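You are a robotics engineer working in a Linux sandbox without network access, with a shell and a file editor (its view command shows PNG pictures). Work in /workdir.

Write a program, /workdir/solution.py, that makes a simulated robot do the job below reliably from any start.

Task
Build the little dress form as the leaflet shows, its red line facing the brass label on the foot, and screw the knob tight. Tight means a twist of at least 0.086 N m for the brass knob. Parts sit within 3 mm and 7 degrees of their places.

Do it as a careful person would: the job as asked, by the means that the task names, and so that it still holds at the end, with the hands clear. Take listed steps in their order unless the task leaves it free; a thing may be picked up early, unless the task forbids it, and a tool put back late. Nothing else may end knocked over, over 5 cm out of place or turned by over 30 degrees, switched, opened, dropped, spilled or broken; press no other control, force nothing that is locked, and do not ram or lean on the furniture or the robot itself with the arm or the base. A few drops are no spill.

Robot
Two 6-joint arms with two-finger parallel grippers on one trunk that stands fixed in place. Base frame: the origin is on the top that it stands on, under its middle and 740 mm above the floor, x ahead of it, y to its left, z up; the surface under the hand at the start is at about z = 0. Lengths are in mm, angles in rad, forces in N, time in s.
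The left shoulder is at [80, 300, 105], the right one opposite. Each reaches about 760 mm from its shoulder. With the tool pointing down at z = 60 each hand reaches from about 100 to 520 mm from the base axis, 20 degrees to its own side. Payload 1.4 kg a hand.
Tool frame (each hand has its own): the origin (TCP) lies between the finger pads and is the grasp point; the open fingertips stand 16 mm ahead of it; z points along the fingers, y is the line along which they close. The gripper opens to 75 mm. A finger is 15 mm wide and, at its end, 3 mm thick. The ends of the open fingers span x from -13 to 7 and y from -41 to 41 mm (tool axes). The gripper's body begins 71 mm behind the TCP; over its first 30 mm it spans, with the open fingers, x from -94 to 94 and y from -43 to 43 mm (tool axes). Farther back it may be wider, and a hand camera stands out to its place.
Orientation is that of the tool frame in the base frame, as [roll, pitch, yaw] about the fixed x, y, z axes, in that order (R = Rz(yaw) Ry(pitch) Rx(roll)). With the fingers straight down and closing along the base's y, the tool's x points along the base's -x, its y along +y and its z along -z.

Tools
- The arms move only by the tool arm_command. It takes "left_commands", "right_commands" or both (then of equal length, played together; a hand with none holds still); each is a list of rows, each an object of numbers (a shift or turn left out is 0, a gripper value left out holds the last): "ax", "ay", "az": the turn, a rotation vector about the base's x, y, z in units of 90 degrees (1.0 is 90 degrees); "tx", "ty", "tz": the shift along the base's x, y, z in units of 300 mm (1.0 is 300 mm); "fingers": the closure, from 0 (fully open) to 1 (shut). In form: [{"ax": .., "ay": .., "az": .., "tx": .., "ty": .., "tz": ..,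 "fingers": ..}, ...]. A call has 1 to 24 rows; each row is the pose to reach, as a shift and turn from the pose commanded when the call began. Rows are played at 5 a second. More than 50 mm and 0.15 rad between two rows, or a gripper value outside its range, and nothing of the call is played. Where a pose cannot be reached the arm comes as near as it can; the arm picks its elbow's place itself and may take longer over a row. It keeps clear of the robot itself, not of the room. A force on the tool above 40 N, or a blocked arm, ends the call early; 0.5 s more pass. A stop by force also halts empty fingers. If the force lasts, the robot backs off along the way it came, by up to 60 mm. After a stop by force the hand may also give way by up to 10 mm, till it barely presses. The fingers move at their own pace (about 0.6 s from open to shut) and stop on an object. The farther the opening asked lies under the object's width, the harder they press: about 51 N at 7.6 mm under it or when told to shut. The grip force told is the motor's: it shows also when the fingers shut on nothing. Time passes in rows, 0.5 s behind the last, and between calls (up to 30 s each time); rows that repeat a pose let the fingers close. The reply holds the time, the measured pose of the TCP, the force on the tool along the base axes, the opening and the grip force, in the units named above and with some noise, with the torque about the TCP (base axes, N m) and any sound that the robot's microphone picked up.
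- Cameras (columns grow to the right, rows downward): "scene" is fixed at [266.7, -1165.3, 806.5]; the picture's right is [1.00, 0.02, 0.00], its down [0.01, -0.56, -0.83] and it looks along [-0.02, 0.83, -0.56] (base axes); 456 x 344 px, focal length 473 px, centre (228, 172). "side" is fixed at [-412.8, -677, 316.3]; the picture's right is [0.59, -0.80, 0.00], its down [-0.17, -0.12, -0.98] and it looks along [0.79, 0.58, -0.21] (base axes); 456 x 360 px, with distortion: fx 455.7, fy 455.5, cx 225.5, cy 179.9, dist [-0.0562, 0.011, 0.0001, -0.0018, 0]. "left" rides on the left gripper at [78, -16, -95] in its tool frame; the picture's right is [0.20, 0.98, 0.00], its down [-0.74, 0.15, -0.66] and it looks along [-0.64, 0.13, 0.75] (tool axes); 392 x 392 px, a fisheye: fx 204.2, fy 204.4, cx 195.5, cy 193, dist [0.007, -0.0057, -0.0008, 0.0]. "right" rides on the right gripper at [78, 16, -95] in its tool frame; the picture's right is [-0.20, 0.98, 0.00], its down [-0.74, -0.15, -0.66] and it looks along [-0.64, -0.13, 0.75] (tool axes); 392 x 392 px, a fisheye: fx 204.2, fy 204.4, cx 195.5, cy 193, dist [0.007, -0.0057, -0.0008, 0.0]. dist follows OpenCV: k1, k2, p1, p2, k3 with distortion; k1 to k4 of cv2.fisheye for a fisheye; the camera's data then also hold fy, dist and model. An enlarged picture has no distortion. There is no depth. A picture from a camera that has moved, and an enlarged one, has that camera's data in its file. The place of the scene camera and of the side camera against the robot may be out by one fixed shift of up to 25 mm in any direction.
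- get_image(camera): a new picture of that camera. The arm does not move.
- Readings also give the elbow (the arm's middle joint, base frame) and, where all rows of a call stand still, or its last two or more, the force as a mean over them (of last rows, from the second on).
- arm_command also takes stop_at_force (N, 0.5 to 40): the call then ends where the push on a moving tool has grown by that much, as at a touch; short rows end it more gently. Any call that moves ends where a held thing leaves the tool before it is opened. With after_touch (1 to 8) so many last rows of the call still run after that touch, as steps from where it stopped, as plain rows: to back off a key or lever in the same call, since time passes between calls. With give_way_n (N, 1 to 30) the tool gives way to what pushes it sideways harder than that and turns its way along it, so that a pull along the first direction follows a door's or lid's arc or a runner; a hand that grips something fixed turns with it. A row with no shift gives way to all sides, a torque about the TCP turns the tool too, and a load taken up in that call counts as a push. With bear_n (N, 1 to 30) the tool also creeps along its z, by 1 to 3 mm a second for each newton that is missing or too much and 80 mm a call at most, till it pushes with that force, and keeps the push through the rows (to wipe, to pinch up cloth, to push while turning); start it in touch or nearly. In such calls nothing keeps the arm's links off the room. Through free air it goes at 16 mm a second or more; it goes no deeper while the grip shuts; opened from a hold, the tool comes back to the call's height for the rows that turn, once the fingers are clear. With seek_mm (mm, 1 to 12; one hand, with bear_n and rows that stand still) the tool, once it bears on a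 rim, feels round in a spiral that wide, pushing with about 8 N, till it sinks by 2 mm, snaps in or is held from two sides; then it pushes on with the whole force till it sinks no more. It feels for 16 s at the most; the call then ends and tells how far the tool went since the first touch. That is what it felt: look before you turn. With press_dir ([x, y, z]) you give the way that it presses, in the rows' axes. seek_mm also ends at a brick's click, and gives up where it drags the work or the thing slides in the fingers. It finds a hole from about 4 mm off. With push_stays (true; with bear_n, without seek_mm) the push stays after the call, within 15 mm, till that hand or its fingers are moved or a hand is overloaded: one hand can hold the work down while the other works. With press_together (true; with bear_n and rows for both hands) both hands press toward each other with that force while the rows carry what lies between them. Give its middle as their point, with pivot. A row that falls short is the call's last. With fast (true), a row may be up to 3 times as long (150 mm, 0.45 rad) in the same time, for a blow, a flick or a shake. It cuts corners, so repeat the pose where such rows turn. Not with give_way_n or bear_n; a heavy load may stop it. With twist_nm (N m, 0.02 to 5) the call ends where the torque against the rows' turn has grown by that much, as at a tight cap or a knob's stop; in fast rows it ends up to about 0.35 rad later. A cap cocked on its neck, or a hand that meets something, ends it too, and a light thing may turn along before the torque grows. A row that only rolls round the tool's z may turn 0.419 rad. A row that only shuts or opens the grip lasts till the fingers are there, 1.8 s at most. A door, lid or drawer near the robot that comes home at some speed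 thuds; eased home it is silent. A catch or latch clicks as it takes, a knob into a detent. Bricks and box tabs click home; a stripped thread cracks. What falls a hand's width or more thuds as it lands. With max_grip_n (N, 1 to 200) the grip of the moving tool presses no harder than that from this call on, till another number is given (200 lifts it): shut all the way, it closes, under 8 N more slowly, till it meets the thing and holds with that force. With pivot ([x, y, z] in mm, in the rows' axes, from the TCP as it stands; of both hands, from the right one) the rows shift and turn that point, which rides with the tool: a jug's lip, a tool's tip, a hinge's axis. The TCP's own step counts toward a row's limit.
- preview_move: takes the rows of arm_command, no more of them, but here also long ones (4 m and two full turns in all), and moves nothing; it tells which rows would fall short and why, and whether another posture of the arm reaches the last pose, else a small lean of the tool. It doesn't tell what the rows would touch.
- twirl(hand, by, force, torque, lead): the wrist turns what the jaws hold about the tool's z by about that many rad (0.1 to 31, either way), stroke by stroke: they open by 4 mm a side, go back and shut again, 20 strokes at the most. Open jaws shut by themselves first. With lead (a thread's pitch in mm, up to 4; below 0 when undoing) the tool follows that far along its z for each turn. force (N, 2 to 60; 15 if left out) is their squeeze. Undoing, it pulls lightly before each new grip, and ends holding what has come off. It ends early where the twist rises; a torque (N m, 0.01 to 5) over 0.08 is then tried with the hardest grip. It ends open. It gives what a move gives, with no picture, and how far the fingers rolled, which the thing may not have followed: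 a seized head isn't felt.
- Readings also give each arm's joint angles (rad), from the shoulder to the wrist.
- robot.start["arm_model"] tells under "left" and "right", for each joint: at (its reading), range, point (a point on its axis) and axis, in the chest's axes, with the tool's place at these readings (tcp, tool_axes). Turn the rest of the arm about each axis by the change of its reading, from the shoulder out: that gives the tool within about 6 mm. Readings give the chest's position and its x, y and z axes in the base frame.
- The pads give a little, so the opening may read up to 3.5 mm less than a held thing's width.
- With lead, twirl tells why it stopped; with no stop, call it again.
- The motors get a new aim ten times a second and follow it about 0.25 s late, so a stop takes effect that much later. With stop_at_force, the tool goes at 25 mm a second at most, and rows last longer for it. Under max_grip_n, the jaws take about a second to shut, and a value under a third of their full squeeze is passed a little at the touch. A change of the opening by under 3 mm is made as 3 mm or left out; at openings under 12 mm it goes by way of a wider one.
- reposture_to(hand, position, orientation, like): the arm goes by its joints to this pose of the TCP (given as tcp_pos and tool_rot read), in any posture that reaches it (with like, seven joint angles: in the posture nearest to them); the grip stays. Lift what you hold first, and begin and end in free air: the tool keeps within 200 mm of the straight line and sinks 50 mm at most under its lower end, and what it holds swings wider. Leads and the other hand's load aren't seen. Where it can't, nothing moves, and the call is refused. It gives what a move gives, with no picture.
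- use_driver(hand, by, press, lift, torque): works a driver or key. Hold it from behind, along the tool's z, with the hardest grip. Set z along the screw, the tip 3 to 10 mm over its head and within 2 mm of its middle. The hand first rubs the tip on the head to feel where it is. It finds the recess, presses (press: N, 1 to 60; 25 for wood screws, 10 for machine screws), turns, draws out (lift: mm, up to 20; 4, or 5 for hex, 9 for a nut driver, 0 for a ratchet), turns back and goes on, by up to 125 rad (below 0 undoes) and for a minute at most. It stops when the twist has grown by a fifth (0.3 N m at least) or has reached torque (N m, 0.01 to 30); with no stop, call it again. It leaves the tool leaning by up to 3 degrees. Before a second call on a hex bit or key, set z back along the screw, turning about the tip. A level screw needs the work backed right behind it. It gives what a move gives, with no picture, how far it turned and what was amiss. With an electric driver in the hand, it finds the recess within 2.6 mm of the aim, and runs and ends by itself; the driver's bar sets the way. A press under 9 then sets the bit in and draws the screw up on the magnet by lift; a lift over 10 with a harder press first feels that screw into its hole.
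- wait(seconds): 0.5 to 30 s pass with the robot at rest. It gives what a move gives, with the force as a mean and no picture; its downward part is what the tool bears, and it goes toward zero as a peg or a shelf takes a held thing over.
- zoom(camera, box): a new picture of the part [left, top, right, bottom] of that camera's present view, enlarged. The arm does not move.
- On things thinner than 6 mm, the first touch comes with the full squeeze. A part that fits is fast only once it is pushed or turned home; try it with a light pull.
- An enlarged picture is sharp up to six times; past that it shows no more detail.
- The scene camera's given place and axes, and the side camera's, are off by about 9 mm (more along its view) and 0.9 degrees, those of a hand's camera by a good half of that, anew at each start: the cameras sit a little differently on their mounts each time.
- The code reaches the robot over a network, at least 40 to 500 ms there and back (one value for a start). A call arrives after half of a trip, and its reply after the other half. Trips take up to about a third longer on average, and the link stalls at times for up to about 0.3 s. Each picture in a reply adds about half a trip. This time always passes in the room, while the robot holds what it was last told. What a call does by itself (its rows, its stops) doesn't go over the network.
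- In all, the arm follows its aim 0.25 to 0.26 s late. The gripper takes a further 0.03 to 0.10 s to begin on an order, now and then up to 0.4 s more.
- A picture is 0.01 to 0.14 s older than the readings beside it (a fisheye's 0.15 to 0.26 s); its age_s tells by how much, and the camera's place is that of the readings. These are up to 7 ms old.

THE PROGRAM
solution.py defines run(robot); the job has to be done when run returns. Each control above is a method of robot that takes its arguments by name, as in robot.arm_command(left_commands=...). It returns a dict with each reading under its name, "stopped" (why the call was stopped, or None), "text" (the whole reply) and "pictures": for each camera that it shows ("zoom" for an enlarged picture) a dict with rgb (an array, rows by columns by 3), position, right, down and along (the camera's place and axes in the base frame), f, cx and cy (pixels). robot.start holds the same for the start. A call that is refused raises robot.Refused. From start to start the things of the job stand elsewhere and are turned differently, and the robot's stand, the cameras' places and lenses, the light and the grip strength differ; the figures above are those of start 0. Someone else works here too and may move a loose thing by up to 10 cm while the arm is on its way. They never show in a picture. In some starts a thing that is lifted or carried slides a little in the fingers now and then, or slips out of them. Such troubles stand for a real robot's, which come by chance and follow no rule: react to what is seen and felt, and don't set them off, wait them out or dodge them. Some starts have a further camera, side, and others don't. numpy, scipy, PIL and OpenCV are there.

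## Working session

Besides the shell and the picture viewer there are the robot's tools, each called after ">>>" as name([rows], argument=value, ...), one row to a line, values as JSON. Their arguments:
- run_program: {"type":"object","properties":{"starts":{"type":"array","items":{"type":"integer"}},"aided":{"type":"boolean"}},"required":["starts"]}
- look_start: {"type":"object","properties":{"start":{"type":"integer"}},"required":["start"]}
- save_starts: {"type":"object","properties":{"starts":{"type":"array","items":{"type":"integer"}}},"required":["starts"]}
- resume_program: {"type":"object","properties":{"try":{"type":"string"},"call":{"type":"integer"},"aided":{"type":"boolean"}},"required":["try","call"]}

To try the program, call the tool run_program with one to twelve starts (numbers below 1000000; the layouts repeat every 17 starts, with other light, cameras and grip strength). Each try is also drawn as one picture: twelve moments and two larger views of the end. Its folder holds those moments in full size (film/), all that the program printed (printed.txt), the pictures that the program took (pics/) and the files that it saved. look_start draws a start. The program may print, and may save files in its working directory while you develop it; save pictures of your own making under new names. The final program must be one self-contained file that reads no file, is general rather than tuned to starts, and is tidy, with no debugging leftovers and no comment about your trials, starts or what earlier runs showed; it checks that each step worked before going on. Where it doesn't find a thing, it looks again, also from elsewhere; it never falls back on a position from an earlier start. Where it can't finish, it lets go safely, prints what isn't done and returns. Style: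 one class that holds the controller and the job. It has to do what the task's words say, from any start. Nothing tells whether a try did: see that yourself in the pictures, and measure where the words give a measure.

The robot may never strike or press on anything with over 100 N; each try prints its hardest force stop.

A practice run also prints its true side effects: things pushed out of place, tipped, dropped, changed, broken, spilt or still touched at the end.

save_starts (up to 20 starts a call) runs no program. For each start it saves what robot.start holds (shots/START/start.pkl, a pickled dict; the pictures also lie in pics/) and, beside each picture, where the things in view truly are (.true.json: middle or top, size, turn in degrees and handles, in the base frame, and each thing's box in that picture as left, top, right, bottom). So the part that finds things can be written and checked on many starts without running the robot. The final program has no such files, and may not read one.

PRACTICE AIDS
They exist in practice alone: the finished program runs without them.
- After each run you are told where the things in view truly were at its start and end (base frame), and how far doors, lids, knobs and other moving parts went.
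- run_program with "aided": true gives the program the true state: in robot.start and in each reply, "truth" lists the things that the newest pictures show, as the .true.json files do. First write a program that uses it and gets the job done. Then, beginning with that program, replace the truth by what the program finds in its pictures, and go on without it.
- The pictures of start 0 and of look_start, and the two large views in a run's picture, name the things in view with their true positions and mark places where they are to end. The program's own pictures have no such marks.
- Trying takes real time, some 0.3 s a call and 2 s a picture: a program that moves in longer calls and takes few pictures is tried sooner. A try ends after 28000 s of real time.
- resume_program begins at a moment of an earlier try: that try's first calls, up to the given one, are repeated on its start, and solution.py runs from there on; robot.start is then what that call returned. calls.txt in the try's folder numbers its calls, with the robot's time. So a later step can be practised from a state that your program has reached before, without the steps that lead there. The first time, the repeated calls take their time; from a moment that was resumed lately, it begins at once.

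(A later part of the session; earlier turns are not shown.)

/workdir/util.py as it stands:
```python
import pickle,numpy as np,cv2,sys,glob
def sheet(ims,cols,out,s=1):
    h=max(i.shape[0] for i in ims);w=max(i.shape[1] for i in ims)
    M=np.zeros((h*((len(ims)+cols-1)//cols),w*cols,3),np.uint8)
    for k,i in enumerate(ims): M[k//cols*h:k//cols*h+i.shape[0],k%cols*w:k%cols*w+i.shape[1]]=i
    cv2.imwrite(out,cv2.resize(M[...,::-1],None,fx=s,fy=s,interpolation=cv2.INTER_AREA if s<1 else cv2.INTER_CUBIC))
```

>>> run_program(starts=[1000,1001,1002,1003,1004,1005,1006,1007,1008,1009,1010,1011])

```text
start 1000: the program ran to its end; ended at 1957 s after 1405 calls; force stops 0; side effects: none; picture: runs/075_start1000/film.png
truly, at the start (base frame, mm): iron foot middle [392.0, 109.0, 42.0], turned 81.0 degrees; felt ring middle [175.0, 79.0, 9.0], turned -136.0 degrees; turned sleeve middle [479.0, -9.0, 18.0], turned -49.0 degrees; oval plate middle [259.0, -217.0, 11.0], turned -134.0 degrees; seat section middle [387.0, 436.0, 18.0], turned 118.0 degrees; hip section middle [403.0, -275.0, 19.0], turned -78.0 degrees; waist section middle [204.0, 191.0, 18.0], turned 70.0 degrees; midriff section middle [464.0, -88.0, 18.0], turned 176.0 degrees; bust section middle [268.0, 364.0, 20.0], turned -109.0 degrees; shoulder section middle [294.0, -47.0, 36.0], turned -25.0 degrees; neck section middle [424.0, 230.0, 9.0], turned 68.0 degrees; neck disc middle [410.0, 319.0, 5.0], turned -122.0 degrees; brass knob middle [523.0, 221.0, 11.0], turned -39.0 degrees; leaflet middle [571.0, 523.0, 133.0], turned -89.0 degrees; figure card middle [634.0, -91.0, 120.0], turned -91.0 degrees
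truly, at the end (base frame, mm): iron foot middle [334.0, 55.0, 42.0], turned 80.0 degrees; felt ring middle [334.0, 55.0, 29.0], turned -168.0 degrees; turned sleeve middle [334.0, 55.0, 56.0], turned -41.0 degrees; oval plate middle [333.0, 55.0, 85.0], turned -98.0 degrees; seat section middle [331.0, 55.0, 104.0], turned 83.0 degrees; hip section middle [331.0, 55.0, 131.0], turned 81.0 degrees; waist section middle [332.0, 55.0, 158.0], turned 80.0 degrees; midriff section middle [334.0, 55.0, 184.0], turned 79.0 degrees; bust section middle [336.0, 54.0, 212.0], turned 78.0 degrees; shoulder section middle [335.0, 55.0, 258.0], turned 78.0 degrees; neck section middle [334.0, 55.0, 262.0], turned 41.0 degrees; neck disc middle [334.0, 55.0, 276.0], turned -89.0 degrees; brass knob middle [333.0, 55.0, 295.0], turned -164.0 degrees

start 1001: the program ran to its end; ended at 1746 s after 1202 calls; force stops 0; side effects: none; picture: runs/075_start1001/film.png
truly, at the start (base frame, mm): iron foot middle [274.0, 119.0, 42.0], turned -2.0 degrees; felt ring middle [117.0, 68.0, 9.0], turned 39.0 degrees; turned sleeve middle [452.0, 278.0, 18.0], turned 31.0 degrees; oval plate middle [446.0, -287.0, 11.0], turned -118.0 degrees; seat section middle [336.0, 309.0, 18.0], turned -57.0 degrees; hip section middle [301.0, -14.0, 19.0], turned -163.0 degrees; waist section middle [424.0, -26.0, 18.0], turned -179.0 degrees; midriff section middle [229.0, -156.0, 18.0], turned 15.0 degrees; bust section middle [408.0, 437.0, 20.0], turned -94.0 degrees; shoulder section middle [217.0, -359.0, 36.0], turned 6.0 degrees; neck section middle [205.0, 13.0, 9.0], turned 135.0 degrees; neck disc middle [439.0, 129.0, 5.0], turned -165.0 degrees; brass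 knob middle [329.0, -89.0, 11.0], turned -165.0 degrees; leaflet middle [605.0, 363.0, 133.0], turned -90.0 degrees; figure card middle [611.0, -60.0, 120.0], turned -86.0 degrees
truly, at the end (base frame, mm): iron foot middle [274.0, 119.0, 42.0], turned -2.0 degrees; felt ring middle [274.0, 119.0, 29.0], turned 20.0 degrees; turned sleeve middle [275.0, 118.0, 56.0], turned -10.0 degrees; oval plate middle [274.0, 119.0, 85.0], turned 178.0 degrees; seat section middle [274.0, 121.0, 104.0], turned -1.0 degrees; hip section middle [274.0, 121.0, 131.0], turned -3.0 degrees; waist section middle [274.0, 120.0, 158.0], turned -4.0 degrees; midriff section middle [274.0, 118.0, 184.0], turned -2.0 degrees; bust section middle [274.0, 116.0, 212.0], turned -1.0 degrees; shoulder section middle [275.0, 117.0, 258.0], turned -1.0 degrees; neck section middle [274.0, 119.0, 262.0], turned 161.0 degrees; neck disc middle [275.0, 118.0, 276.0], turned -105.0 degrees; brass knob middle [275.0, 119.0, 295.0], turned -125.0 degrees

start 1002: the program ran to its end; ended at 1961 s after 1291 calls; force stops 0; side effects: none; picture: runs/075_start1002/film.png
truly, at the start (base frame, mm): iron foot middle [377.0, 244.0, 42.0], turned 0.0 degrees; felt ring middle [473.0, -82.0, 9.0], turned -11.0 degrees; turned sleeve middle [431.0, 485.0, 18.0], turned 114.0 degrees; oval plate middle [416.0, -207.0, 11.0], turned -91.0 degrees; seat section middle [218.0, 269.0, 18.0], turned 9.0 degrees; hip section middle [342.0, 98.0, 19.0], turned -167.0 degrees; waist section middle [455.0, 38.0, 18.0], turned 56.0 degrees; midriff section middle [163.0, -89.0, 18.0], turned -19.0 degrees; bust section middle [502.0, 241.0, 20.0], turned 127.0 degrees; shoulder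 section middle [209.0, 123.0, 36.0], turned -169.0 degrees; neck section middle [532.0, 121.0, 9.0], turned 60.0 degrees; neck disc middle [324.0, 365.0, 5.0], turned -75.0 degrees; brass knob middle [386.0, -70.0, 11.0], turned -138.0 degrees; leaflet middle [663.0, 401.0, 133.0], turned -89.0 degrees; figure card middle [650.0, -97.0, 120.0], turned -97.0 degrees
truly, at the end (base frame, mm): iron foot middle [377.0, 244.0, 42.0], turned 0.0 degrees; felt ring middle [378.0, 243.0, 29.0], turned 33.0 degrees; turned sleeve middle [377.0, 244.0, 56.0], turned 74.0 degrees; oval plate middle [377.0, 244.0, 85.0], turned 3.0 degrees; seat section middle [377.0, 246.0, 104.0], turned 2.0 degrees; hip section middle [376.0, 246.0, 131.0], turned 0.0 degrees; waist section middle [377.0, 245.0, 158.0], turned -1.0 degrees; midriff section middle [377.0, 243.0, 184.0], turned 0.0 degrees; bust section middle [377.0, 242.0, 212.0], turned 0.0 degrees; shoulder section middle [377.0, 243.0, 258.0], turned -2.0 degrees; neck section middle [377.0, 245.0, 262.0], turned 59.0 degrees; neck disc middle [377.0, 244.0, 276.0], turned -84.0 degrees; brass knob middle [377.0, 245.0, 295.0], turned -147.0 degrees

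start 1003: the program ran to its end; ended at 2547 s after 1468 calls; force stops 0; side effects: none; picture: runs/075_start1003/film.png
truly, at the start (base frame, mm): iron foot middle [349.0, -125.0, 42.0], turned 43.0 degrees; felt ring middle [518.0, -171.0, 9.0], turned -58.0 degrees; turned sleeve middle [225.0, -64.0, 18.0], turned 122.0 degrees; oval plate middle [243.0, 67.0, 11.0], turned -122.0 degrees; seat section middle [385.0, 365.0, 18.0], turned 20.0 degrees; hip section middle [407.0, -287.0, 19.0], turned 139.0 degrees; waist section middle [551.0, -76.0, 18.0], turned 98.0 degrees; midriff section middle [185.0, -246.0, 18.0], turned 168.0 degrees; bust section middle [465.0, 114.0, 20.0], turned -89.0 degrees; shoulder section middle [197.0, -402.0, 36.0], turned -118.0 degrees; neck section middle [334.0, 228.0, 9.0], turned 90.0 degrees; neck disc middle [510.0, 232.0, 5.0], turned 18.0 degrees; brass knob middle [377.0, -394.0, 11.0], turned -67.0 degrees; leaflet middle [655.0, 259.0, 133.0], turned -91.0 degrees; figure card middle [667.0, -283.0, 120.0], turned -93.0 degrees
truly, at the end (base frame, mm): iron foot middle [349.0, -125.0, 42.0], turned 42.0 degrees; felt ring middle [350.0, -125.0, 29.0], turned -48.0 degrees; turned sleeve middle [350.0, -125.0, 56.0], turned 97.0 degrees; oval plate middle [349.0, -124.0, 85.0], turned -139.0 degrees; seat section middle [348.0, -123.0, 104.0], turned 41.0 degrees; hip section middle [348.0, -122.0, 131.0], turned 39.0 degrees; waist section middle [348.0, -123.0, 158.0], turned 38.0 degrees; midriff section middle [350.0, -125.0, 184.0], turned 39.0 degrees; bust section middle [351.0, -126.0, 212.0], turned 40.0 degrees; shoulder section middle [350.0, -125.0, 258.0], turned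 42.0 degrees; neck section middle [349.0, -124.0, 262.0], turned 62.0 degrees; neck disc middle [349.0, -124.0, 276.0], turned -3.0 degrees; brass knob middle [349.0, -124.0, 295.0], turned 87.0 degrees

start 1004: the program ran to its end; ended at 1908 s after 1220 calls; force stops 0; side effects: none; picture: runs/075_start1004/film.png
truly, at the start (base frame, mm): iron foot middle [261.0, 35.0, 42.0], turned -140.0 degrees; felt ring middle [528.0, 95.0, 9.0], turned -1.0 degrees; turned sleeve middle [250.0, 184.0, 18.0], turned -48.0 degrees; oval plate middle [228.0, -146.0, 11.0], turned -134.0 degrees; seat section middle [381.0, 430.0, 18.0], turned -6.0 degrees; hip section middle [471.0, -51.0, 19.0], turned 40.0 degrees; waist section middle [434.0, 177.0, 18.0], turned -107.0 degrees; midriff section middle [152.0, -297.0, 18.0], turned 78.0 degrees; bust section middle [328.0, 192.0, 20.0], turned 77.0 degrees; shoulder section middle [419.0, 68.0, 36.0], turned 152.0 degrees; neck section middle [242.0, 334.0, 9.0], turned 20.0 degrees; neck disc middle [392.0, 361.0, 5.0], turned -14.0 degrees; brass knob middle [381.0, -77.0, 11.0], turned 53.0 degrees; leaflet middle [633.0, 379.0, 133.0], turned -85.0 degrees; figure card middle [649.0, -138.0, 120.0], turned -99.0 degrees
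truly, at the end (base frame, mm): iron foot middle [262.0, 35.0, 42.0], turned -141.0 degrees; felt ring middle [262.0, 35.0, 29.0], turned -21.0 degrees; turned sleeve middle [261.0, 35.0, 56.0], turned -66.0 degrees; oval plate middle [261.0, 35.0, 85.0], turned -140.0 degrees; seat section middle [262.0, 33.0, 104.0], turned -139.0 degrees; hip section middle [262.0, 33.0, 131.0], turned -141.0 degrees; waist section middle [262.0, 34.0, 158.0], turned -141.0 degrees; midriff section middle [260.0, 35.0, 184.0], turned -140.0 degrees; bust section middle [259.0, 37.0, 212.0], turned -142.0 degrees; shoulder section middle [260.0, 36.0, 258.0], turned -142.0 degrees; neck section middle [261.0, 35.0, 262.0], turned -78.0 degrees; neck disc middle [262.0, 34.0, 276.0], turned -59.0 degrees; brass knob middle [261.0, 35.0, 295.0], turned 97.0 degrees

start 1005: the program ran to its end; ended at 2056 s after 1489 calls; force stops 0; side effects: none; picture: runs/075_start1005/film.png
truly, at the start (base frame, mm): iron foot middle [324.0, 233.0, 42.0], turned -167.0 degrees; felt ring middle [382.0, 5.0, 9.0], turned 169.0 degrees; turned sleeve middle [426.0, 113.0, 18.0], turned 175.0 degrees; oval plate middle [180.0, -22.0, 11.0], turned -76.0 degrees; seat section middle [360.0, 421.0, 18.0], turned -158.0 degrees; hip section middle [422.0, -152.0, 19.0], turned -18.0 degrees; waist section middle [462.0, 279.0, 18.0], turned -83.0 degrees; midriff section middle [270.0, -158.0, 18.0], turned -13.0 degrees; bust section middle [237.0, 367.0, 20.0], turned -4.0 degrees; shoulder section middle [256.0, -251.0, 36.0], turned -14.0 degrees; neck section middle [211.0, 87.0, 9.0], turned -103.0 degrees; neck disc middle [198.0, 214.0, 5.0], turned 35.0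 degrees; brass knob middle [481.0, 144.0, 11.0], turned -117.0 degrees; figure card middle [595.0, -188.0, 120.0], turned -93.0 degrees; leaflet middle [643.0, 451.0, 133.0], turned -92.0 degrees
truly, at the end (base frame, mm): iron foot middle [324.0, 233.0, 42.0], turned -167.0 degrees; felt ring middle [325.0, 233.0, 29.0], turned -161.0 degrees; turned sleeve middle [325.0, 233.0, 56.0], turned -175.0 degrees; oval plate middle [324.0, 233.0, 85.0], turned 14.0 degrees; seat section middle [324.0, 231.0, 104.0], turned -167.0 degrees; hip section middle [324.0, 231.0, 131.0], turned -169.0 degrees; waist section middle [324.0, 233.0, 158.0], turned -168.0 degrees; midriff section middle [323.0, 235.0, 184.0], turned -168.0 degrees; bust section middle [323.0, 237.0, 212.0], turned -168.0 degrees; shoulder section middle [323.0, 236.0, 258.0], turned -167.0 degrees; neck section middle [324.0, 234.0, 262.0], turned -39.0 degrees; neck disc middle [323.0, 235.0, 276.0], turned 175.0 degrees; brass knob middle [324.0, 234.0, 295.0], turned 164.0 degrees

start 1006: the program ran to its end; ended at 2064 s after 1349 calls; force stops 0; side effects: none; picture: runs/075_start1006/film.png
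truly, at the start (base frame, mm): iron foot middle [221.0, 195.0, 42.0], turned -150.0 degrees; felt ring middle [489.0, 79.0, 9.0], turned -88.0 degrees; turned sleeve middle [468.0, 207.0, 18.0], turned 9.0 degrees; oval plate middle [223.0, 24.0, 11.0], turned 8.0 degrees; seat section middle [257.0, 469.0, 18.0], turned 86.0 degrees; hip section middle [421.0, -103.0, 19.0], turned -77.0 degrees; waist section middle [398.0, 93.0, 18.0], turned -102.0 degrees; midriff section middle [161.0, -173.0, 18.0], turned -85.0 degrees; bust section middle [379.0, 211.0, 20.0], turned -117.0 degrees; shoulder section middle [280.0, -279.0, 36.0], turned 5.0 degrees; neck section middle [552.0, 155.0, 9.0], turned 63.0 degrees; neck disc middle [305.0, 336.0, 5.0], turned -30.0 degrees; brass knob middle [308.0, 18.0, 11.0], turned 32.0 degrees; leaflet middle [665.0, 429.0, 133.0], turned -90.0 degrees; figure card middle [652.0, -71.0, 120.0], turned -96.0 degrees
truly, at the end (base frame, mm): iron foot middle [221.0, 195.0, 42.0], turned -151.0 degrees; felt ring middle [222.0, 195.0, 29.0], turned -65.0 degrees; turned sleeve middle [221.0, 195.0, 56.0], turned 0.0 degrees; oval plate middle [221.0, 195.0, 85.0], turned 28.0 degrees; seat section middle [223.0, 193.0, 104.0], turned -152.0 degrees; hip section middle [223.0, 193.0, 131.0], turned -154.0 degrees; waist section middle [223.0, 194.0, 158.0], turned -152.0 degrees; midriff section middle [222.0, 195.0, 184.0], turned -152.0 degrees; bust section middle [221.0, 197.0, 212.0], turned -152.0 degrees; shoulder section middle [222.0, 196.0, 258.0], turned -151.0 degrees; neck section middle [222.0, 195.0, 262.0], turned 49.0 degrees; neck disc middle [223.0, 194.0, 276.0], turned -41.0 degrees; brass knob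 middle [223.0, 195.0, 295.0], turned 116.0 degrees

start 1007: the program ran to its end; ended at 1845 s after 1410 calls; force stops 0; side effects: none; picture: runs/075_start1007/film.png
truly, at the start (base frame, mm): iron foot middle [407.0, 90.0, 42.0], turned 19.0 degrees; felt ring middle [147.0, 117.0, 9.0], turned -154.0 degrees; turned sleeve middle [151.0, 285.0, 18.0], turned 150.0 degrees; oval plate middle [277.0, -310.0, 11.0], turned -59.0 degrees; seat section middle [306.0, 466.0, 18.0], turned -7.0 degrees; hip section middle [422.0, -250.0, 19.0], turned 178.0 degrees; waist section middle [314.0, 335.0, 18.0], turned 41.0 degrees; midriff section middle [267.0, -198.0, 18.0], turned 110.0 degrees; bust section middle [255.0, 191.0, 20.0], turned -88.0 degrees; shoulder section middle [281.0, -68.0, 36.0], turned -16.0 degrees; neck section middle [236.0, 18.0, 9.0], turned 104.0 degrees; neck disc middle [121.0, 450.0, 5.0], turned 112.0 degrees; brass knob middle [181.0, -111.0, 11.0], turned -153.0 degrees; leaflet middle [613.0, 392.0, 133.0], turned -88.0 degrees; figure card middle [625.0, -128.0, 120.0], turned -90.0 degrees
truly, at the end (base frame, mm): iron foot middle [407.0, 90.0, 42.0], turned 19.0 degrees; felt ring middle [408.0, 90.0, 29.0], turned -179.0 degrees; turned sleeve middle [408.0, 90.0, 56.0], turned -24.0 degrees; oval plate middle [408.0, 90.0, 85.0], turned 21.0 degrees; seat section middle [407.0, 91.0, 104.0], turned 22.0 degrees; hip section middle [407.0, 91.0, 131.0], turned 20.0 degrees; waist section middle [407.0, 90.0, 158.0], turned 20.0 degrees; midriff section middle [408.0, 89.0, 184.0], turned 19.0 degrees; bust section middle [408.0, 86.0, 212.0], turned 18.0 degrees; shoulder section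 middle [408.0, 87.0, 258.0], turned 18.0 degrees; neck section middle [408.0, 89.0, 262.0], turned 112.0 degrees; neck disc middle [407.0, 89.0, 276.0], turned 10.0 degrees; brass knob middle [407.0, 89.0, 295.0], turned -149.0 degrees

start 1008: the program ran to its end; ended at 2266 s after 1572 calls; force stops 0; side effects: none; picture: runs/075_start1008/film.png
truly, at the start (base frame, mm): iron foot middle [440.0, -38.0, 42.0], turned -46.0 degrees; felt ring middle [194.0, -282.0, 9.0], turned -102.0 degrees; turned sleeve middle [135.0, 182.0, 18.0], turned -23.0 degrees; oval plate middle [159.0, -116.0, 11.0], turned -134.0 degrees; seat section middle [299.0, 393.0, 18.0], turned 83.0 degrees; hip section middle [601.0, -390.0, 19.0], turned -168.0 degrees; waist section middle [445.0, 163.0, 18.0], turned -65.0 degrees; midriff section middle [429.0, -223.0, 18.0], turned 180.0 degrees; bust section middle [330.0, 254.0, 20.0], turned -43.0 degrees; shoulder section middle [244.0, 116.0, 36.0], turned -145.0 degrees; neck section middle [279.0, -73.0, 9.0], turned -85.0 degrees; neck disc middle [332.0, 134.0, 5.0], turned 148.0 degrees; brass knob middle [481.0, -310.0, 11.0], turned 143.0 degrees; leaflet middle [649.0, 311.0, 133.0], turned -91.0 degrees; figure card middle [654.0, -206.0, 120.0], turned -91.0 degrees
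truly, at the end (base frame, mm): iron foot middle [440.0, -38.0, 42.0], turned -46.0 degrees; felt ring middle [440.0, -37.0, 29.0], turned 19.0 degrees; turned sleeve middle [441.0, -38.0, 56.0], turned -49.0 degrees; oval plate middle [440.0, -37.0, 85.0], turned -45.0 degrees; seat section middle [441.0, -36.0, 104.0], turned -45.0 degrees; hip section middle [441.0, -35.0, 131.0], turned -47.0 degrees; waist section middle [440.0, -36.0, 158.0], turned -46.0 degrees; midriff section middle [439.0, -38.0, 184.0], turned -47.0 degrees; bust section middle [437.0, -39.0, 212.0], turned -46.0 degrees; shoulder section middle [438.0, -39.0, 258.0], turned -46.0 degrees; neck section middle [439.0, -38.0, 262.0], turned 64.0 degrees; neck disc middle [439.0, -38.0, 276.0], turned -176.0 degrees; brass knob middle [439.0, -38.0, 295.0], turned -169.0 degrees

start 1009: the program ran to its end; ended at 2388 s after 1372 calls; force stops 0; side effects: none; picture: runs/075_start1009/film.png
truly, at the start (base frame, mm): iron foot middle [185.0, 157.0, 42.0], turned -109.0 degrees; felt ring middle [450.0, -308.0, 9.0], turned 133.0 degrees; turned sleeve middle [338.0, 217.0, 18.0], turned -93.0 degrees; oval plate middle [404.0, 91.0, 11.0], turned 40.0 degrees; seat section middle [486.0, 369.0, 18.0], turned 82.0 degrees; hip section middle [411.0, -23.0, 19.0], turned 135.0 degrees; waist section middle [564.0, 42.0, 18.0], turned 160.0 degrees; midriff section middle [333.0, -195.0, 18.0], turned 159.0 degrees; bust section middle [415.0, 519.0, 20.0], turned -153.0 degrees; shoulder section middle [166.0, -152.0, 36.0], turned -78.0 degrees; neck section middle [314.0, 66.0, 9.0], turned -23.0 degrees; neck disc middle [206.0, 315.0, 5.0], turned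 23.0 degrees; brass knob middle [385.0, 236.0, 11.0], turned 5.0 degrees; leaflet middle [661.0, 441.0, 133.0], turned -90.0 degrees; figure card middle [668.0, -138.0, 120.0], turned -93.0 degrees
truly, at the end (base frame, mm): iron foot middle [185.0, 157.0, 42.0], turned -109.0 degrees; felt ring middle [185.0, 158.0, 29.0], turned -145.0 degrees; turned sleeve middle [186.0, 157.0, 56.0], turned -91.0 degrees; oval plate middle [185.0, 158.0, 85.0], turned 71.0 degrees; seat section middle [187.0, 157.0, 104.0], turned -107.0 degrees; hip section middle [187.0, 157.0, 131.0], turned -109.0 degrees; waist section middle [186.0, 157.0, 158.0], turned -110.0 degrees; midriff section middle [184.0, 158.0, 184.0], turned -109.0 degrees; bust section middle [182.0, 159.0, 212.0], turned -108.0 degrees; shoulder section middle [183.0, 159.0, 258.0], turned -108.0 degrees; neck section middle [186.0, 158.0, 262.0], turned 21.0 degrees; neck disc middle [185.0, 157.0, 276.0], turned 40.0 degrees; brass knob middle [185.0, 158.0, 295.0], turned -111.0 degrees

start 1010: the program ran to its end; ended at 1927 s after 1256 calls; force stops 0; side effects: none; picture: runs/075_start1010/film.png
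truly, at the start (base frame, mm): iron foot middle [379.0, 25.0, 42.0], turned 87.0 degrees; felt ring middle [518.0, 48.0, 9.0], turned -86.0 degrees; turned sleeve middle [196.0, 271.0, 18.0], turned 68.0 degrees; oval plate middle [227.0, -35.0, 11.0], turned 61.0 degrees; seat section middle [502.0, 158.0, 18.0], turned 81.0 degrees; hip section middle [451.0, -325.0, 19.0], turned 23.0 degrees; waist section middle [236.0, 106.0, 18.0], turned -147.0 degrees; midriff section middle [81.0, -141.0, 18.0], turned -165.0 degrees; bust section middle [336.0, 485.0, 20.0], turned -116.0 degrees; shoulder section middle [357.0, -220.0, 36.0], turned -91.0 degrees; neck section middle [428.0, 244.0, 9.0], turned -142.0 degrees; neck disc middle [364.0, 206.0, 5.0], turned -179.0 degrees; brass knob middle [460.0, -110.0, 11.0], turned -17.0 degrees; leaflet middle [654.0, 346.0, 133.0], turned -91.0 degrees; figure card middle [640.0, -158.0, 120.0], turned -88.0 degrees
truly, at the end (base frame, mm): iron foot middle [379.0, 25.0, 42.0], turned 87.0 degrees; felt ring middle [379.0, 24.0, 29.0], turned -100.0 degrees; turned sleeve middle [379.0, 25.0, 56.0], turned 34.0 degrees; oval plate middle [379.0, 25.0, 85.0], turned 88.0 degrees; seat section middle [376.0, 25.0, 104.0], turned 86.0 degrees; hip section middle [377.0, 25.0, 131.0], turned 84.0 degrees; waist section middle [377.0, 25.0, 158.0], turned 85.0 degrees; midriff section middle [379.0, 26.0, 184.0], turned 86.0 degrees; bust section middle [381.0, 25.0, 212.0], turned 86.0 degrees; shoulder section middle [380.0, 25.0, 258.0], turned 86.0 degrees; neck section middle [379.0, 25.0, 262.0], turned -175.0 degrees; neck disc middle [378.0, 25.0, 276.0], turned -130.0 degrees; brass knob middle [378.0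, 25.0, 295.0], turned 109.0 degrees

start 1011: the program ran to its end; ended at 1866 s after 1338 calls; force stops 0; side effects: none; picture: runs/075_start1011/film.png
truly, at the start (base frame, mm): iron foot middle [401.0, 4.0, 42.0], turned -15.0 degrees; felt ring middle [181.0, 41.0, 9.0], turned 29.0 degrees; turned sleeve middle [143.0, 381.0, 18.0], turned 102.0 degrees; oval plate middle [293.0, -266.0, 11.0], turned 88.0 degrees; seat section middle [447.0, 481.0, 18.0], turned -51.0 degrees; hip section middle [445.0, -144.0, 19.0], turned -36.0 degrees; waist section middle [472.0, 236.0, 18.0], turned -173.0 degrees; midriff section middle [205.0, -212.0, 18.0], turned -100.0 degrees; bust section middle [575.0, 90.0, 20.0], turned -172.0 degrees; shoulder section middle [236.0, 183.0, 36.0], turned -178.0 degrees; neck section middle [342.0, 401.0, 9.0], turned -161.0 degrees; neck disc middle [252.0, 468.0, 5.0], turned -81.0 degrees; brass knob middle [317.0, 193.0, 11.0], turned 154.0 degrees; leaflet middle [644.0, 445.0, 133.0], turned -92.0 degrees; figure card middle [662.0, -143.0, 120.0], turned -93.0 degrees
truly, at the end (base frame, mm): iron foot middle [401.0, 4.0, 42.0], turned -15.0 degrees; felt ring middle [401.0, 4.0, 29.0], turned 13.0 degrees; turned sleeve middle [401.0, 5.0, 56.0], turned -164.0 degrees; oval plate middle [401.0, 5.0, 85.0], turned -16.0 degrees; seat section middle [401.0, 7.0, 104.0], turned -17.0 degrees; hip section middle [401.0, 7.0, 131.0], turned -19.0 degrees; waist section middle [401.0, 6.0, 158.0], turned -17.0 degrees; midriff section middle [400.0, 4.0, 184.0], turned -17.0 degrees; bust section middle [399.0, 2.0, 212.0], turned -16.0 degrees; shoulder section middle [399.0, 3.0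, 258.0], turned -15.0 degrees; neck section middle [400.0, 5.0, 262.0], turned 129.0 degrees; neck disc middle [399.0, 5.0, 276.0], turned -166.0 degrees; brass knob middle [400.0, 5.0, 295.0], turned 114.0 degrees
```

```bash
cd /workdir; ls runs/075_start1000 runs/075_start1000/film; for d in runs/075_start*; do echo "$d: printed [$(cat $d/printed.txt)]"; done; head -5 runs/075_start1000/calls.txt | cut -c1-200; cut -d' ' -f3- runs/075_start*/calls.txt | sed 's/[0-9.-]\+/N/g' | cut -c1-100 | sort | uniq -c | sort -rn | head -20
```

```text
runs/075_start1000:
calls.txt
film
film.png
pics
printed.txt
solution.py

runs/075_start1000/film:
00_0s.png
01_50s.png
02_111s.png
03_178s.png
04_279s.png
05_436s.png
06_669s.png
07_826s.png
08_1021s.png
09_1262s.png
10_1635s.png
11_1957s.png
runs/075_start1000: printed []
runs/075_start1001: printed []
runs/075_start1002: printed []
runs/075_start1003: printed []
runs/075_start1004: printed []
runs/075_start1005: printed []
runs/075_start1006: printed []
runs/075_start1007: printed []
runs/075_start1008: printed []
runs/075_start1009: printed []
runs/075_start1010: printed []
runs/075_start1011: printed []
1 0.8 s reposture_to
2 0.9 s get_image
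3 2.8 s arm_command
4 3.6 s reposture_to
5 3.7 s get_image
  11494 s arm_command
   3616 s zoom
    653 s reposture_to
    609 s get_image
```

View /workdir/runs/075_start1000/film.png

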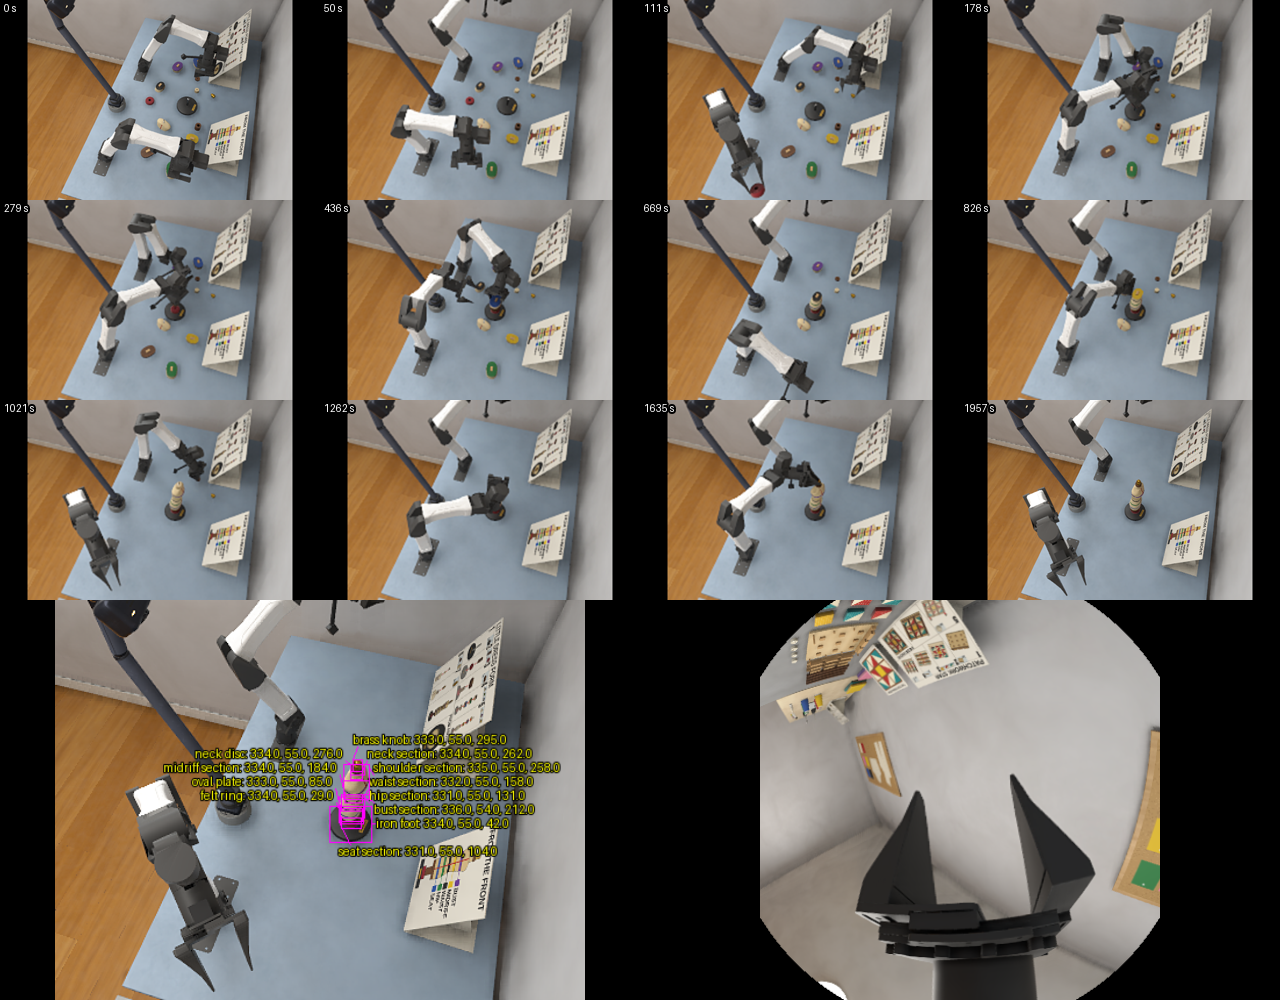

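```bash
cd /workdir && W=135 ./lg 74 138 | grep -B7 -A2 "lower FAILED" | grep -v arrive | head -90
```

```text
  1384  watch True [ 1.04  0.65 13.97 -0.04 -0.98  0.07] F [0.6, 0.6, 1.2] 
  1396  press (2, 2)  6.5 [-0.43  0.5  13.83 -0.02 -0.27  0.12] F [-0.1, 1.0, 0.6]
  1402  press (2, 2)  5.3 [-0.35 -0.17 13.12 -0.15 -0.4   0.  ] F [0.5, 0.4, 0.9]
  1402  watch True [ 0.27 -0.3  13.72 -0.24 -0.86 -0.7 ] F [0.5, 0.4, 0.9] 
  1406  press (3, 2)  2.4 [ 0.64 -0.92 11.49  0.27  0.14 -0.63] F [0.7, 0.5, 1.1]
  1407  glide True [ 1.34 -0.85 11.2   0.95  1.77 -0.23] F [-0.4, 0.5, 1.3]
  1407  watch True [-0.05  0.95 12.53  2.92 -1.01  3.99] F [-0.4, 0.5, 1.3] 
  1407  lower FAILED knob
  1418  watch True [-3.23 -0.03 16.83  1.87 -1.11  3.77] F [0.2, -0.4, 0.1] 
  1428  press (2, 2)  6.6 [-0.17  0.49 13.55 -0.25 -0.35 -0.1 ] F [-0.4, -0.9, 0.5]
  1428  watch True [ 0.84  0.48 14.76 -0.02  0.05 -3.39] F [-0.4, -0.9, 0.5] 
  1439  press (2, 2)  5.2 [ 0.06  0.11 13.93 -0.19 -0.23 -0.03] F [0.3, -1.0, 1.3]
  1439  watch True [ 0.03 -0.16 14.59 -0.26 -0.23  0.24] F [0.3, -1.0, 1.3] 
  1442  press (3, 2)  3.3 [ 0.68 -0.94 11.5   0.18  0.62  0.32] F [-0.5, -1.1, 1.1]
  1444  glide True [ 0.97 -1.23 10.9   0.75  1.2   0.28] F [0.3, -0.9, 2.3]
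  1444  watch True [-0.41 -2.96 10.88  2.35  0.49  2.44] F [0.3, -0.9, 2.3] 
  1444  lower FAILED knob
  1449  watch True [-3.18 -3.05 11.3   2.   -0.72  0.71] F [0.7, 0.0, -0.8] 
  1458  press (2, 2)  4.5 [-0.15 -0.16 13.47 -0.06 -0.27  5.36] F [0.9, 0.1, 0.4]
  1458  watch True [ 0.08 -0.82 12.83  0.12 -0.01  6.27] F [0.9, 0.1, 0.4] 
  1476  watch True [ 1.05  2.15 20.09 -0.52  0.46  4.79] F [-0.2, -2.0, -0.6] 
  1481  press (2, 2)  6.5 [-0.32 -0.17 12.96  0.07 -0.48  5.19] F [-0.9, -0.6, 0.2]
  1481  watch True [-0.52 -0.23 13.49 -0.14 -0.49  5.11] F [-0.9, -0.6, 0.2] 
  1485  press (3, 2)  2.2 [ 0.16 -1.61 11.53  0.64  0.65  5.35] F [-0.2, -0.8, 1.4]
  1486  glide True [ 0.59 -1.51 10.92  0.89  1.13  5.19] F [0.4, -1.2, 1.9]
  1486  watch True [-1.09 -0.35 11.36  0.13 -0.11  4.49] F [0.4, -1.2, 1.9] 
  1486  lower FAILED knob
  1491  watch True [-3.38  1.45 11.08 -1.28 -1.01  3.89] F [-0.7, 1.0, -0.5] 
  1506  press (2, 2)  5.3 [ 0.02 -0.22 13.35  0.18 -0.36 -4.99] F [-0.3, -0.7, -0.6]
  1506  watch True [ 1.79  0.25 13.67  1.3  -0.02 -4.58] F [-0.3, -0.7, -0.6] 
  1518  press (2, 2)  5.2 [-0.5  -0.86 14.53  0.03 -0.18 -4.97] F [-0.1, -0.7, 1.7]
  1518  watch True [ 0.23  0.14 15.53  0.34  0.12  7.41] F [-0.1, -0.7, 1.7] 
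  1521  press (3, 2)  4.0 [ 0.51  0.36 11.62  0.57  0.84  7.39] F [0.6, -0.5, 1.1]
  1524  glide True [ 1.65  0.77 11.27  0.02  1.81 -5.2 ] F [0.4, 1.3, 0.7]
  1524  watch True [ 1.   -0.97 10.76  0.54  1.3  -2.54] F [0.4, 1.3, 0.7] 
  1524  lower FAILED knob
  1534  watch True [ 1.18 -1.86 19.6   2.62  4.77 -4.29] F [1.0, -0.2, -0.6] 
  1545  press (2, 2)  5.8 [-0.29  0.47 13.19 -0.05 -0.22  0.16] F [0.7, 0.3, 1.1]
--
  1573  press (2, 2)  5.7 [ 0.3   0.98 13.57 -0.03 -0.01 -0.05] F [-0.5, -0.6, 0.8]
  1573  watch True [ 0.85  0.24 13.9  -0.3   0.1   0.66] F [-0.5, -0.6, 0.8] 
  1583  press (2, 2)  4.5 [-0.28  0.09 13.51 -0.1  -0.05 -0.09] F [-0.1, 0.7, 0.5]
  1583  watch True [ 0.55 -0.26 13.86 -0.36 -0.01 -0.22] F [-0.1, 0.7, 0.5] 
  1586  press (3, 2)  1.3 [ 1.   -0.42 12.8   0.23  1.01 -0.13] F [0.7, -0.8, 1.8]
  1588  glide True [ 2.14 -0.88 12.78  1.22  1.89 -0.1 ] F [1.1, 0.1, 2.5]
  1588  watch True [ 0.42 -1.47 12.65  1.55  1.28  2.12] F [1.1, 0.1, 2.5] 
  1588  lower FAILED knob
  1593  watch True [-1.83 -0.89 12.85  0.5   1.59 -1.79] F [0.5, 0.7, 0.5] 
  1601  press (2, 2)  4.5 [-0.65 -0.3  14.33 -0.05 -0.49  5.19] F [1.0, -0.5, 1.0]
--
  1612  watch True [ 0.18 -1.13 13.68  0.55 -0.24 -7.19] F [0.0, -0.3, 0.9] 
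  1622  watch True [-0.57 -2.37 18.98 -0.68  0.35  5.45] F [0.6, 0.1, 0.9] 
  1630  press (2, 2)  4.7 [-0.53  0.04 13.97  0.13 -0.13  5.11] F [-0.8, -1.0, 0.7]
  1630  watch True [ 0.31  0.3  14.4  -0.2   0.01  5.03] F [-0.8, -1.0, 0.7] 
  1633  press (3, 2)  1.6 [ 1.07 -0.03 13.04  0.62  1.    5.03] F [0.0, -0.6, 2.1]
  1635  glide True [ 3.09 -0.96 12.34  1.4   1.86  4.76] F [0.7, -0.7, 2.4]
  1635  watch True [ 0.58 -0.68 12.65  2.    0.84  4.14] F [0.7, -0.7, 2.4] 
  1635  lower FAILED knob
  1640  watch True [ 3.66 -2.93 21.29  1.26  3.42  4.58] F [0.8, 1.8, -0.4] 
  1649  press (2, 2)  6.6 [-0.43  0.01 14.31  0.02 -0.22 -4.96] F [0.3, -1.3, 1.5]
--
  1690  press (2, 2)  5.7 [-0.52 -0.09 14.32 -0.26 -0.14 -4.95] F [0.5, -1.5, 0.5]
  1690  watch True [ 0.17 -0.93 15.12 -0.09 -0.18 -3.97] F [0.5, -1.5, 0.5] 
  1698  press (2, 2)  4.3 [-0.52 -0.13 13.6  -0.18 -0.23 -4.76] F [0.4, -0.9, 0.4]
  1698  watch True [-0.16 -0.66 13.72 -0.04 -0.31 -4.28] F [0.4, -0.9, 0.4] 
  1702  press (3, 2)  0.9 [ 1.76  0.09 13.04  0.4   0.98 -4.47] F [-0.3, -0.1, 1.7]
  1704  glide True [-0.19 -0.39 12.33  0.57  2.11 -4.77] F [-1.1, -0.5, 3.2]
  1704  watch True [ 0.08 -1.23 12.79  1.15  2.02 -5.53] F [-1.1, -0.5, 3.2] 
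  1704  lower FAILED knob
  1711 put_aside knob #915
  1719  set_down knob #917
```

```bash
cd /workdir && W=150 ./lg 74 139 'STOP|SOUND|TRUE|lose|FAILED|plan |seated' | head -60; echo; W=150 ./lg 74 142 'STOP|SOUND|TRUE|lose|FAILED' | head -40
```

```text
    65 plan ring #55 [491.18  89.3    0.  ] right tilt 45 w 54 score 0.96 stack False
    83  STOPPED stopped in row 3 (right hand): the held thing left the tool; the commanded pose is now the measured one
    87  STOPPED stopped in row 3 (right hand): the held thing left the tool; the commanded pose is now the measured one
   163  lower FAILED ring
   197  lower FAILED ring
   236  seated True [-0.32 -0.48 -0.16  0.05 -0.14 -0.68]
   236 plan sleeve #201 [467.77 218.43  -0.04] left tilt 24 w 32 score 0.97 stack False
   267  route FAILED right
   267  move FAILED right
   316  lower FAILED sleeve
   356  seated True [ 0.11  0.3  -0.16 -0.06  0.18  1.28]
   356 plan plate #296 [223.32  29.95  -0.12] left tilt 33 w 54 score 0.91 stack False
   380  STOPPED stopped in row 4 (left hand): the held thing left the tool; the commanded pose is now the measured one
   382  TRUE plate held [221.46  31.95  37.63] ([223.0, 23.0, 11.0], 9.0, 'tilt', 0)
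   382  lose plate #313
   384  still_held FAILED plate
   384 pick FAILED plate
   386 plan plate #318 [222.17  29.53  -0.  ] left tilt 33 w 54 score 0.91 stack False
   397  TRUE plate  [222.05  29.6   -0.  ] ([254.0, -72.0, 11.0], 7.0, 'tilt', 0)
   397  lose plate #326
   397  confirm FAILED left plate
   397 pick FAILED plate
   408 plan plate #331 [255.2  -65.81   0.  ] left tilt 33 w 54 score 0.91 stack False
   516  seated True [-0.17  0.29 -0.17 -0.01 -0.09  0.18]
   530 plan seat #420 [251.43 479.11   0.01] left tilt 15 w 59 score 0.53 stack False
   612  seated True [-0.33  0.25  0.07  0.2   0.18 -0.05]
   625 plan hip #488 [422.28 -94.34   0.04] right tilt 45 w 58 score 0.77 stack False
   709  seated True [-0.57 -0.5  -0.03  0.09 -0.12  2.81]
   723 plan waist #561 [395.55 102.35  -0.03] left tilt 33 w 22 score 0.66 stack False
   777  seated True [-0.03  0.13 -0.17  0.26 -0.05 -1.65]
   793 plan midriff #610 [ 164.4 -167.1   -0. ] left tilt 33 w 50 score 0.52 table [420.   0.]
   836 plan midriff #636 [420.   0.   0.] left tilt 45 w 22 score 0.64 stack False
   893  seated True [-0.22  0.25  0.09  0.24  0.1   0.06]
   904 plan bust #690 [378.52 220.28  -0.01] left tilt 51 w 22 score 0.48 stack False
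   994  seated True [-0.33  0.24 -0.02 -0.18 -0.16 -0.23]
  1003 plan shoulder #767 [ 281.49 -269.81    0.04] right tilt 15 w 54 score 0.43 table [240. -60.]
  1027  STOPPED stopped in row 13 (right hand): the held thing left the tool; the commanded pose is now the measured one
  1027  SOUND heard: thud
  1028  move FAILED right
  1034  TRUE shoulder held [239.55 -61.51  36.37] ([287.0, -224.0, 36.0], 68.0, 'tilt', 0)
  1034  lose shoulder #788
  1036  still_held FAILED shoulder
  1056 seated False False
  1080 plan shoulder #809 [ 287.59 -216.45    0.01] right tilt 9 w 54 score 0.43 table [240. -30.]
  1117 plan shoulder #834 [240. -30.   0.] left tilt 51 w 6 score 0.53 stack False
  1199  seated True [-0.02 -0.07 -0.11  0.22  0.51 -0.21]
  1199 plan neck #895 [552.39 166.96   0.02] left tilt 48 w 29 score 0.37 stack False
  1256  seated True [ 0.4   0.57  0.14 -0.58  0.13  0.12]
  1256 plan disc #935 [302.79 351.63  -0.  ] left tilt 48 w 31 score 0.27 stack False
  1338  seated True [-0.17  0.64  0.49 -0.33 -0.4   0.35]
  1338 plan knob #995 [322.21  40.8   10.67] left tilt 69 w 22 score 0.91 stack False
  1419  seated True [ 0.45 -0.33  5.95 -1.54  0.03 -0.09]
  1429  take_view FAILED left
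  1442  take_view FAILED left
  2090  take_view FAILED left
  2103  take_view FAILED left
  2154  take_view FAILED left
  2167  take_view FAILED left

    92  STOPPED stopped in row 3 (right hand): the held thing left the tool; the commanded pose is now the measured one
    97  STOPPED stopped in row 4 (right hand): the held thing left the tool; the commanded pose is now the measured one
   101  STOPPED stopped in row 2 (right hand): the held thing left the tool; the commanded pose is now the measured one
   105  STOPPED stopped in row 2 (right hand): the held thing left the tool; the commanded pose is now the measured one
   110  STOPPED stopped in row 3 (right hand): the held thing left the tool; the commanded pose is now the measured one
   114  STOPPED stopped in row 3 (right hand): the held thing left the tool; the commanded pose is now the measured one
   126  STOPPED stopped in row 3 (right hand): the held thing left the tool; the commanded pose is now the measured one
   220  route FAILED left
   220  move FAILED left
   561  TRUE waist  [423.87  -2.38  -0.  ] ([483.0, -16.0, 18.0], 177.0, 'tilt', 0)
   561  lose waist #390
   561  confirm FAILED right waist
   561 pick FAILED waist
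  1028  STOPPED stopped in row 14 (left hand): the held thing left the tool; the commanded pose is now the measured one
  1028  SOUND heard: thud
  1029  move FAILED left
  1037  TRUE disc held [329.04   0.    42.27] ([327.0, 308.0, 5.0], -6.0, 'tilt', 0)
  1037  lose disc #699
  1040  still_held FAILED disc
  1228  take_view FAILED left
  1242  take_view FAILED left
  1905  take_view FAILED left
  1918  take_view FAILED left
  1971  take_view FAILED left
  1985  take_view FAILED left
```

```bash
cd /workdir && awk '/plan knob/{f=1} f' runs/074_start138/log.txt | cut -c1-130 | sed -n '1,32p'; echo ...; awk '/put_aside knob/{f=1} f' runs/074_start138/log.txt | cut -c1-130 | sed -n '1,48p' | grep -v arrive
```

```text
  1321 plan knob #679 [475.48 131.63  10.69] left tilt 111 w 22 score 0.58 stack False
  1321 pick knob #679
        p202 l foot 0.89 knob 0.88
        p203 l knob 0.92
        p204 l knob 0.87
  1350  gap 20.7 27.8
       p205 l knob 0.84
  1352 put_on knob #693
  1362  arrive left [ 4.75  1.28 -9.31]
        p206 l
        p207 l knob 0.97
        p208 l knob 1.00 !shou 0.34 knob 1.00
        p209 r knob 0.94 ~shou 0.97 knob 1.00 stud 0.86
  1373  watch True [ 2.24 -5.88 37.29  0.38  1.43 -3.74] F [0.3, 0.7, 0.4] 
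  1384  press (2, 2)  4.5 [ 0.04 -0.17 13.64  0.06 -0.07  0.21] F [0.6, 0.6, 1.2]
        p210 l knob 0.91 !shou 0.61 knob 0.94
        p211 r knob 0.99 shou 0.98 knob 1.00 stud 0.89
  1384  watch True [ 1.04  0.65 13.97 -0.04 -0.98  0.07] F [0.6, 0.6, 1.2] 
  1396  press (2, 2)  6.5 [-0.43  0.5  13.83 -0.02 -0.27  0.12] F [-0.1, 1.0, 0.6]
  1402  press (2, 2)  5.3 [-0.35 -0.17 13.12 -0.15 -0.4   0.  ] F [0.5, 0.4, 0.9]
        p212 l knob 0.94 !shou 0.39 knob 0.96
        p213 r knob 0.97 shou 0.97 knob 0.96 stud 0.83
  1402  watch True [ 0.27 -0.3  13.72 -0.24 -0.86 -0.7 ] F [0.5, 0.4, 0.9] 
  1406  press (3, 2)  2.4 [ 0.64 -0.92 11.49  0.27  0.14 -0.63] F [0.7, 0.5, 1.1]
  1407  glide True [ 1.34 -0.85 11.2   0.95  1.77 -0.23] F [-0.4, 0.5, 1.3]
        p214 l knob 0.93 ~shou 1.00 knob 0.93
        p215 r knob 0.97 shou 0.93 knob 0.97 stud 0.93
  1407  watch True [-0.05  0.95 12.53  2.92 -1.01  3.99] F [-0.4, 0.5, 1.3] 
  1407  lower FAILED knob
  1418  arrive right [  8.1    3.13 -11.84]
        p216 l knob 0.92 shou 0.99 knob 0.93
        p217 r knob 0.91 shou 0.74 knob 0.91 !stud 0.38
...
  1711 put_aside knob #915
  1719  set_down knob #917
         p276 l foot 0.85
         p277 l knob 0.85
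  1735   press (4, 2)  2.2 [-133.    131.07 -266.36   82.74  -39.5   -17.81] F [2.2, -1.5, 1.7]
  1740 plan knob #927 [474.89 131.77  10.68] left tilt 111 w 22 score 0.58 stack False
  1740 pick knob #927
        p278 l foot 0.89 knob 0.85
        p279 l knob 0.94
        p280 l knob 0.88
  1759  gap 20.7 29.2
       p281 l knob 0.85
  1761 put_on knob #940
        p282 l
        p283 l knob 0.92
        p284 l knob 1.00 shou 0.95 knob 1.00
        p285 r knob 1.00 shou 0.98 knob 0.99 stud 0.97
  1783  watch True [ 6.51  2.16 40.84 -1.    1.83 -3.83] F [-0.5, -1.1, 1.2] 
  1794  press (2, 2)  5.2 [ 0.37 -0.31 13.99  0.08  0.09 -0.1 ] F [-1.0, -0.7, 1.7]
        p286 l knob 0.97 shou 0.91 knob 0.96
        p287 r knob 0.98 shou 0.90 knob 0.99 stud 0.58
  1794  watch True [ 0.72  1.05 14.31 -0.37 -0.37 -0.34] F [-1.0, -0.7, 1.7] 
  1808  press (2, 2)  5.4 [-0.44  0.08 13.39 -0.07  0.03  0.15] F [1.0, -0.7, 0.7]
        p288 l knob 0.94 shou 0.99 knob 0.96
        p289 r knob 1.00 shou 0.93 knob 1.00 stud 0.71
  1808  watch True [-0.36  1.06 13.45 -0.18 -0.06 -0.27] F [1.0, -0.7, 0.7] 
  1816  press (2, 2)  5.1 [-0.26 -0.03 13.56  0.04 -0.26 -0.01] F [0.3, -0.4, -0.2]
        p290 l knob 0.95 shou 0.99 knob 0.95
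        p291 r knob 0.98 shou 0.94 knob 0.99 stud 0.81
  1816  watch True [-0.25  0.48 13.29 -0.04 -0.33 -0.77] F [0.3, -0.4, -0.2] 
  1819  press (3, 2)  5.7 [-0.34 -0.69  7.65  0.1   0.06 -0.6 ] F [0.4, -1.0, -0.3]
  1820  glide True [-0.74 -1.56  6.38 -0.14  0.41  0.15] F [0.7, 0.8, 1.2]
  1822  press (2, 2)  -0.0 [-0.55 -1.81  6.42 -0.11  0.48  0.22] F [1.0, -0.1, 2.3]
        p292 l shou 0.79 knob 0.90
        p293 r shou 1.00 knob 0.87
  1827  seated True [ 0.22  0.55  6.34 -0.95 -0.38 -0.21]
  1827 finish #980
        p294 l foot 0.99
        p295 l plat 0.97 seat 0.89 hip 0.95
        p296 l wais 0.97 midr 0.96
        p297 l bust 0.95 shou 0.97
        p298 r foot 0.83
        p299 r plat 1.00 seat 0.92 hip 0.96
        p300 r wais 1.00 midr 0.98
```

```bash
cd /workdir && cat sh.py | head -20; python sh.py 74_138 212 213 214 215 290 291
```

```text
import sys,glob,cv2
from util import sheet
ims=[];d=None
for a in sys.argv[1:]:
    if '_' in a: d='runs/%03d_start%s'%(int(a.split('_')[0]),a.split('_')[1])
    else: ims.append(cv2.imread('%s/p%03d.jpg'%(d,int(a)))[...,::-1])
sheet(ims,min(3,len(ims)) if len(ims)!=4 else 2,'v/a.png',0.66 if len(ims)>2 else 1)
```

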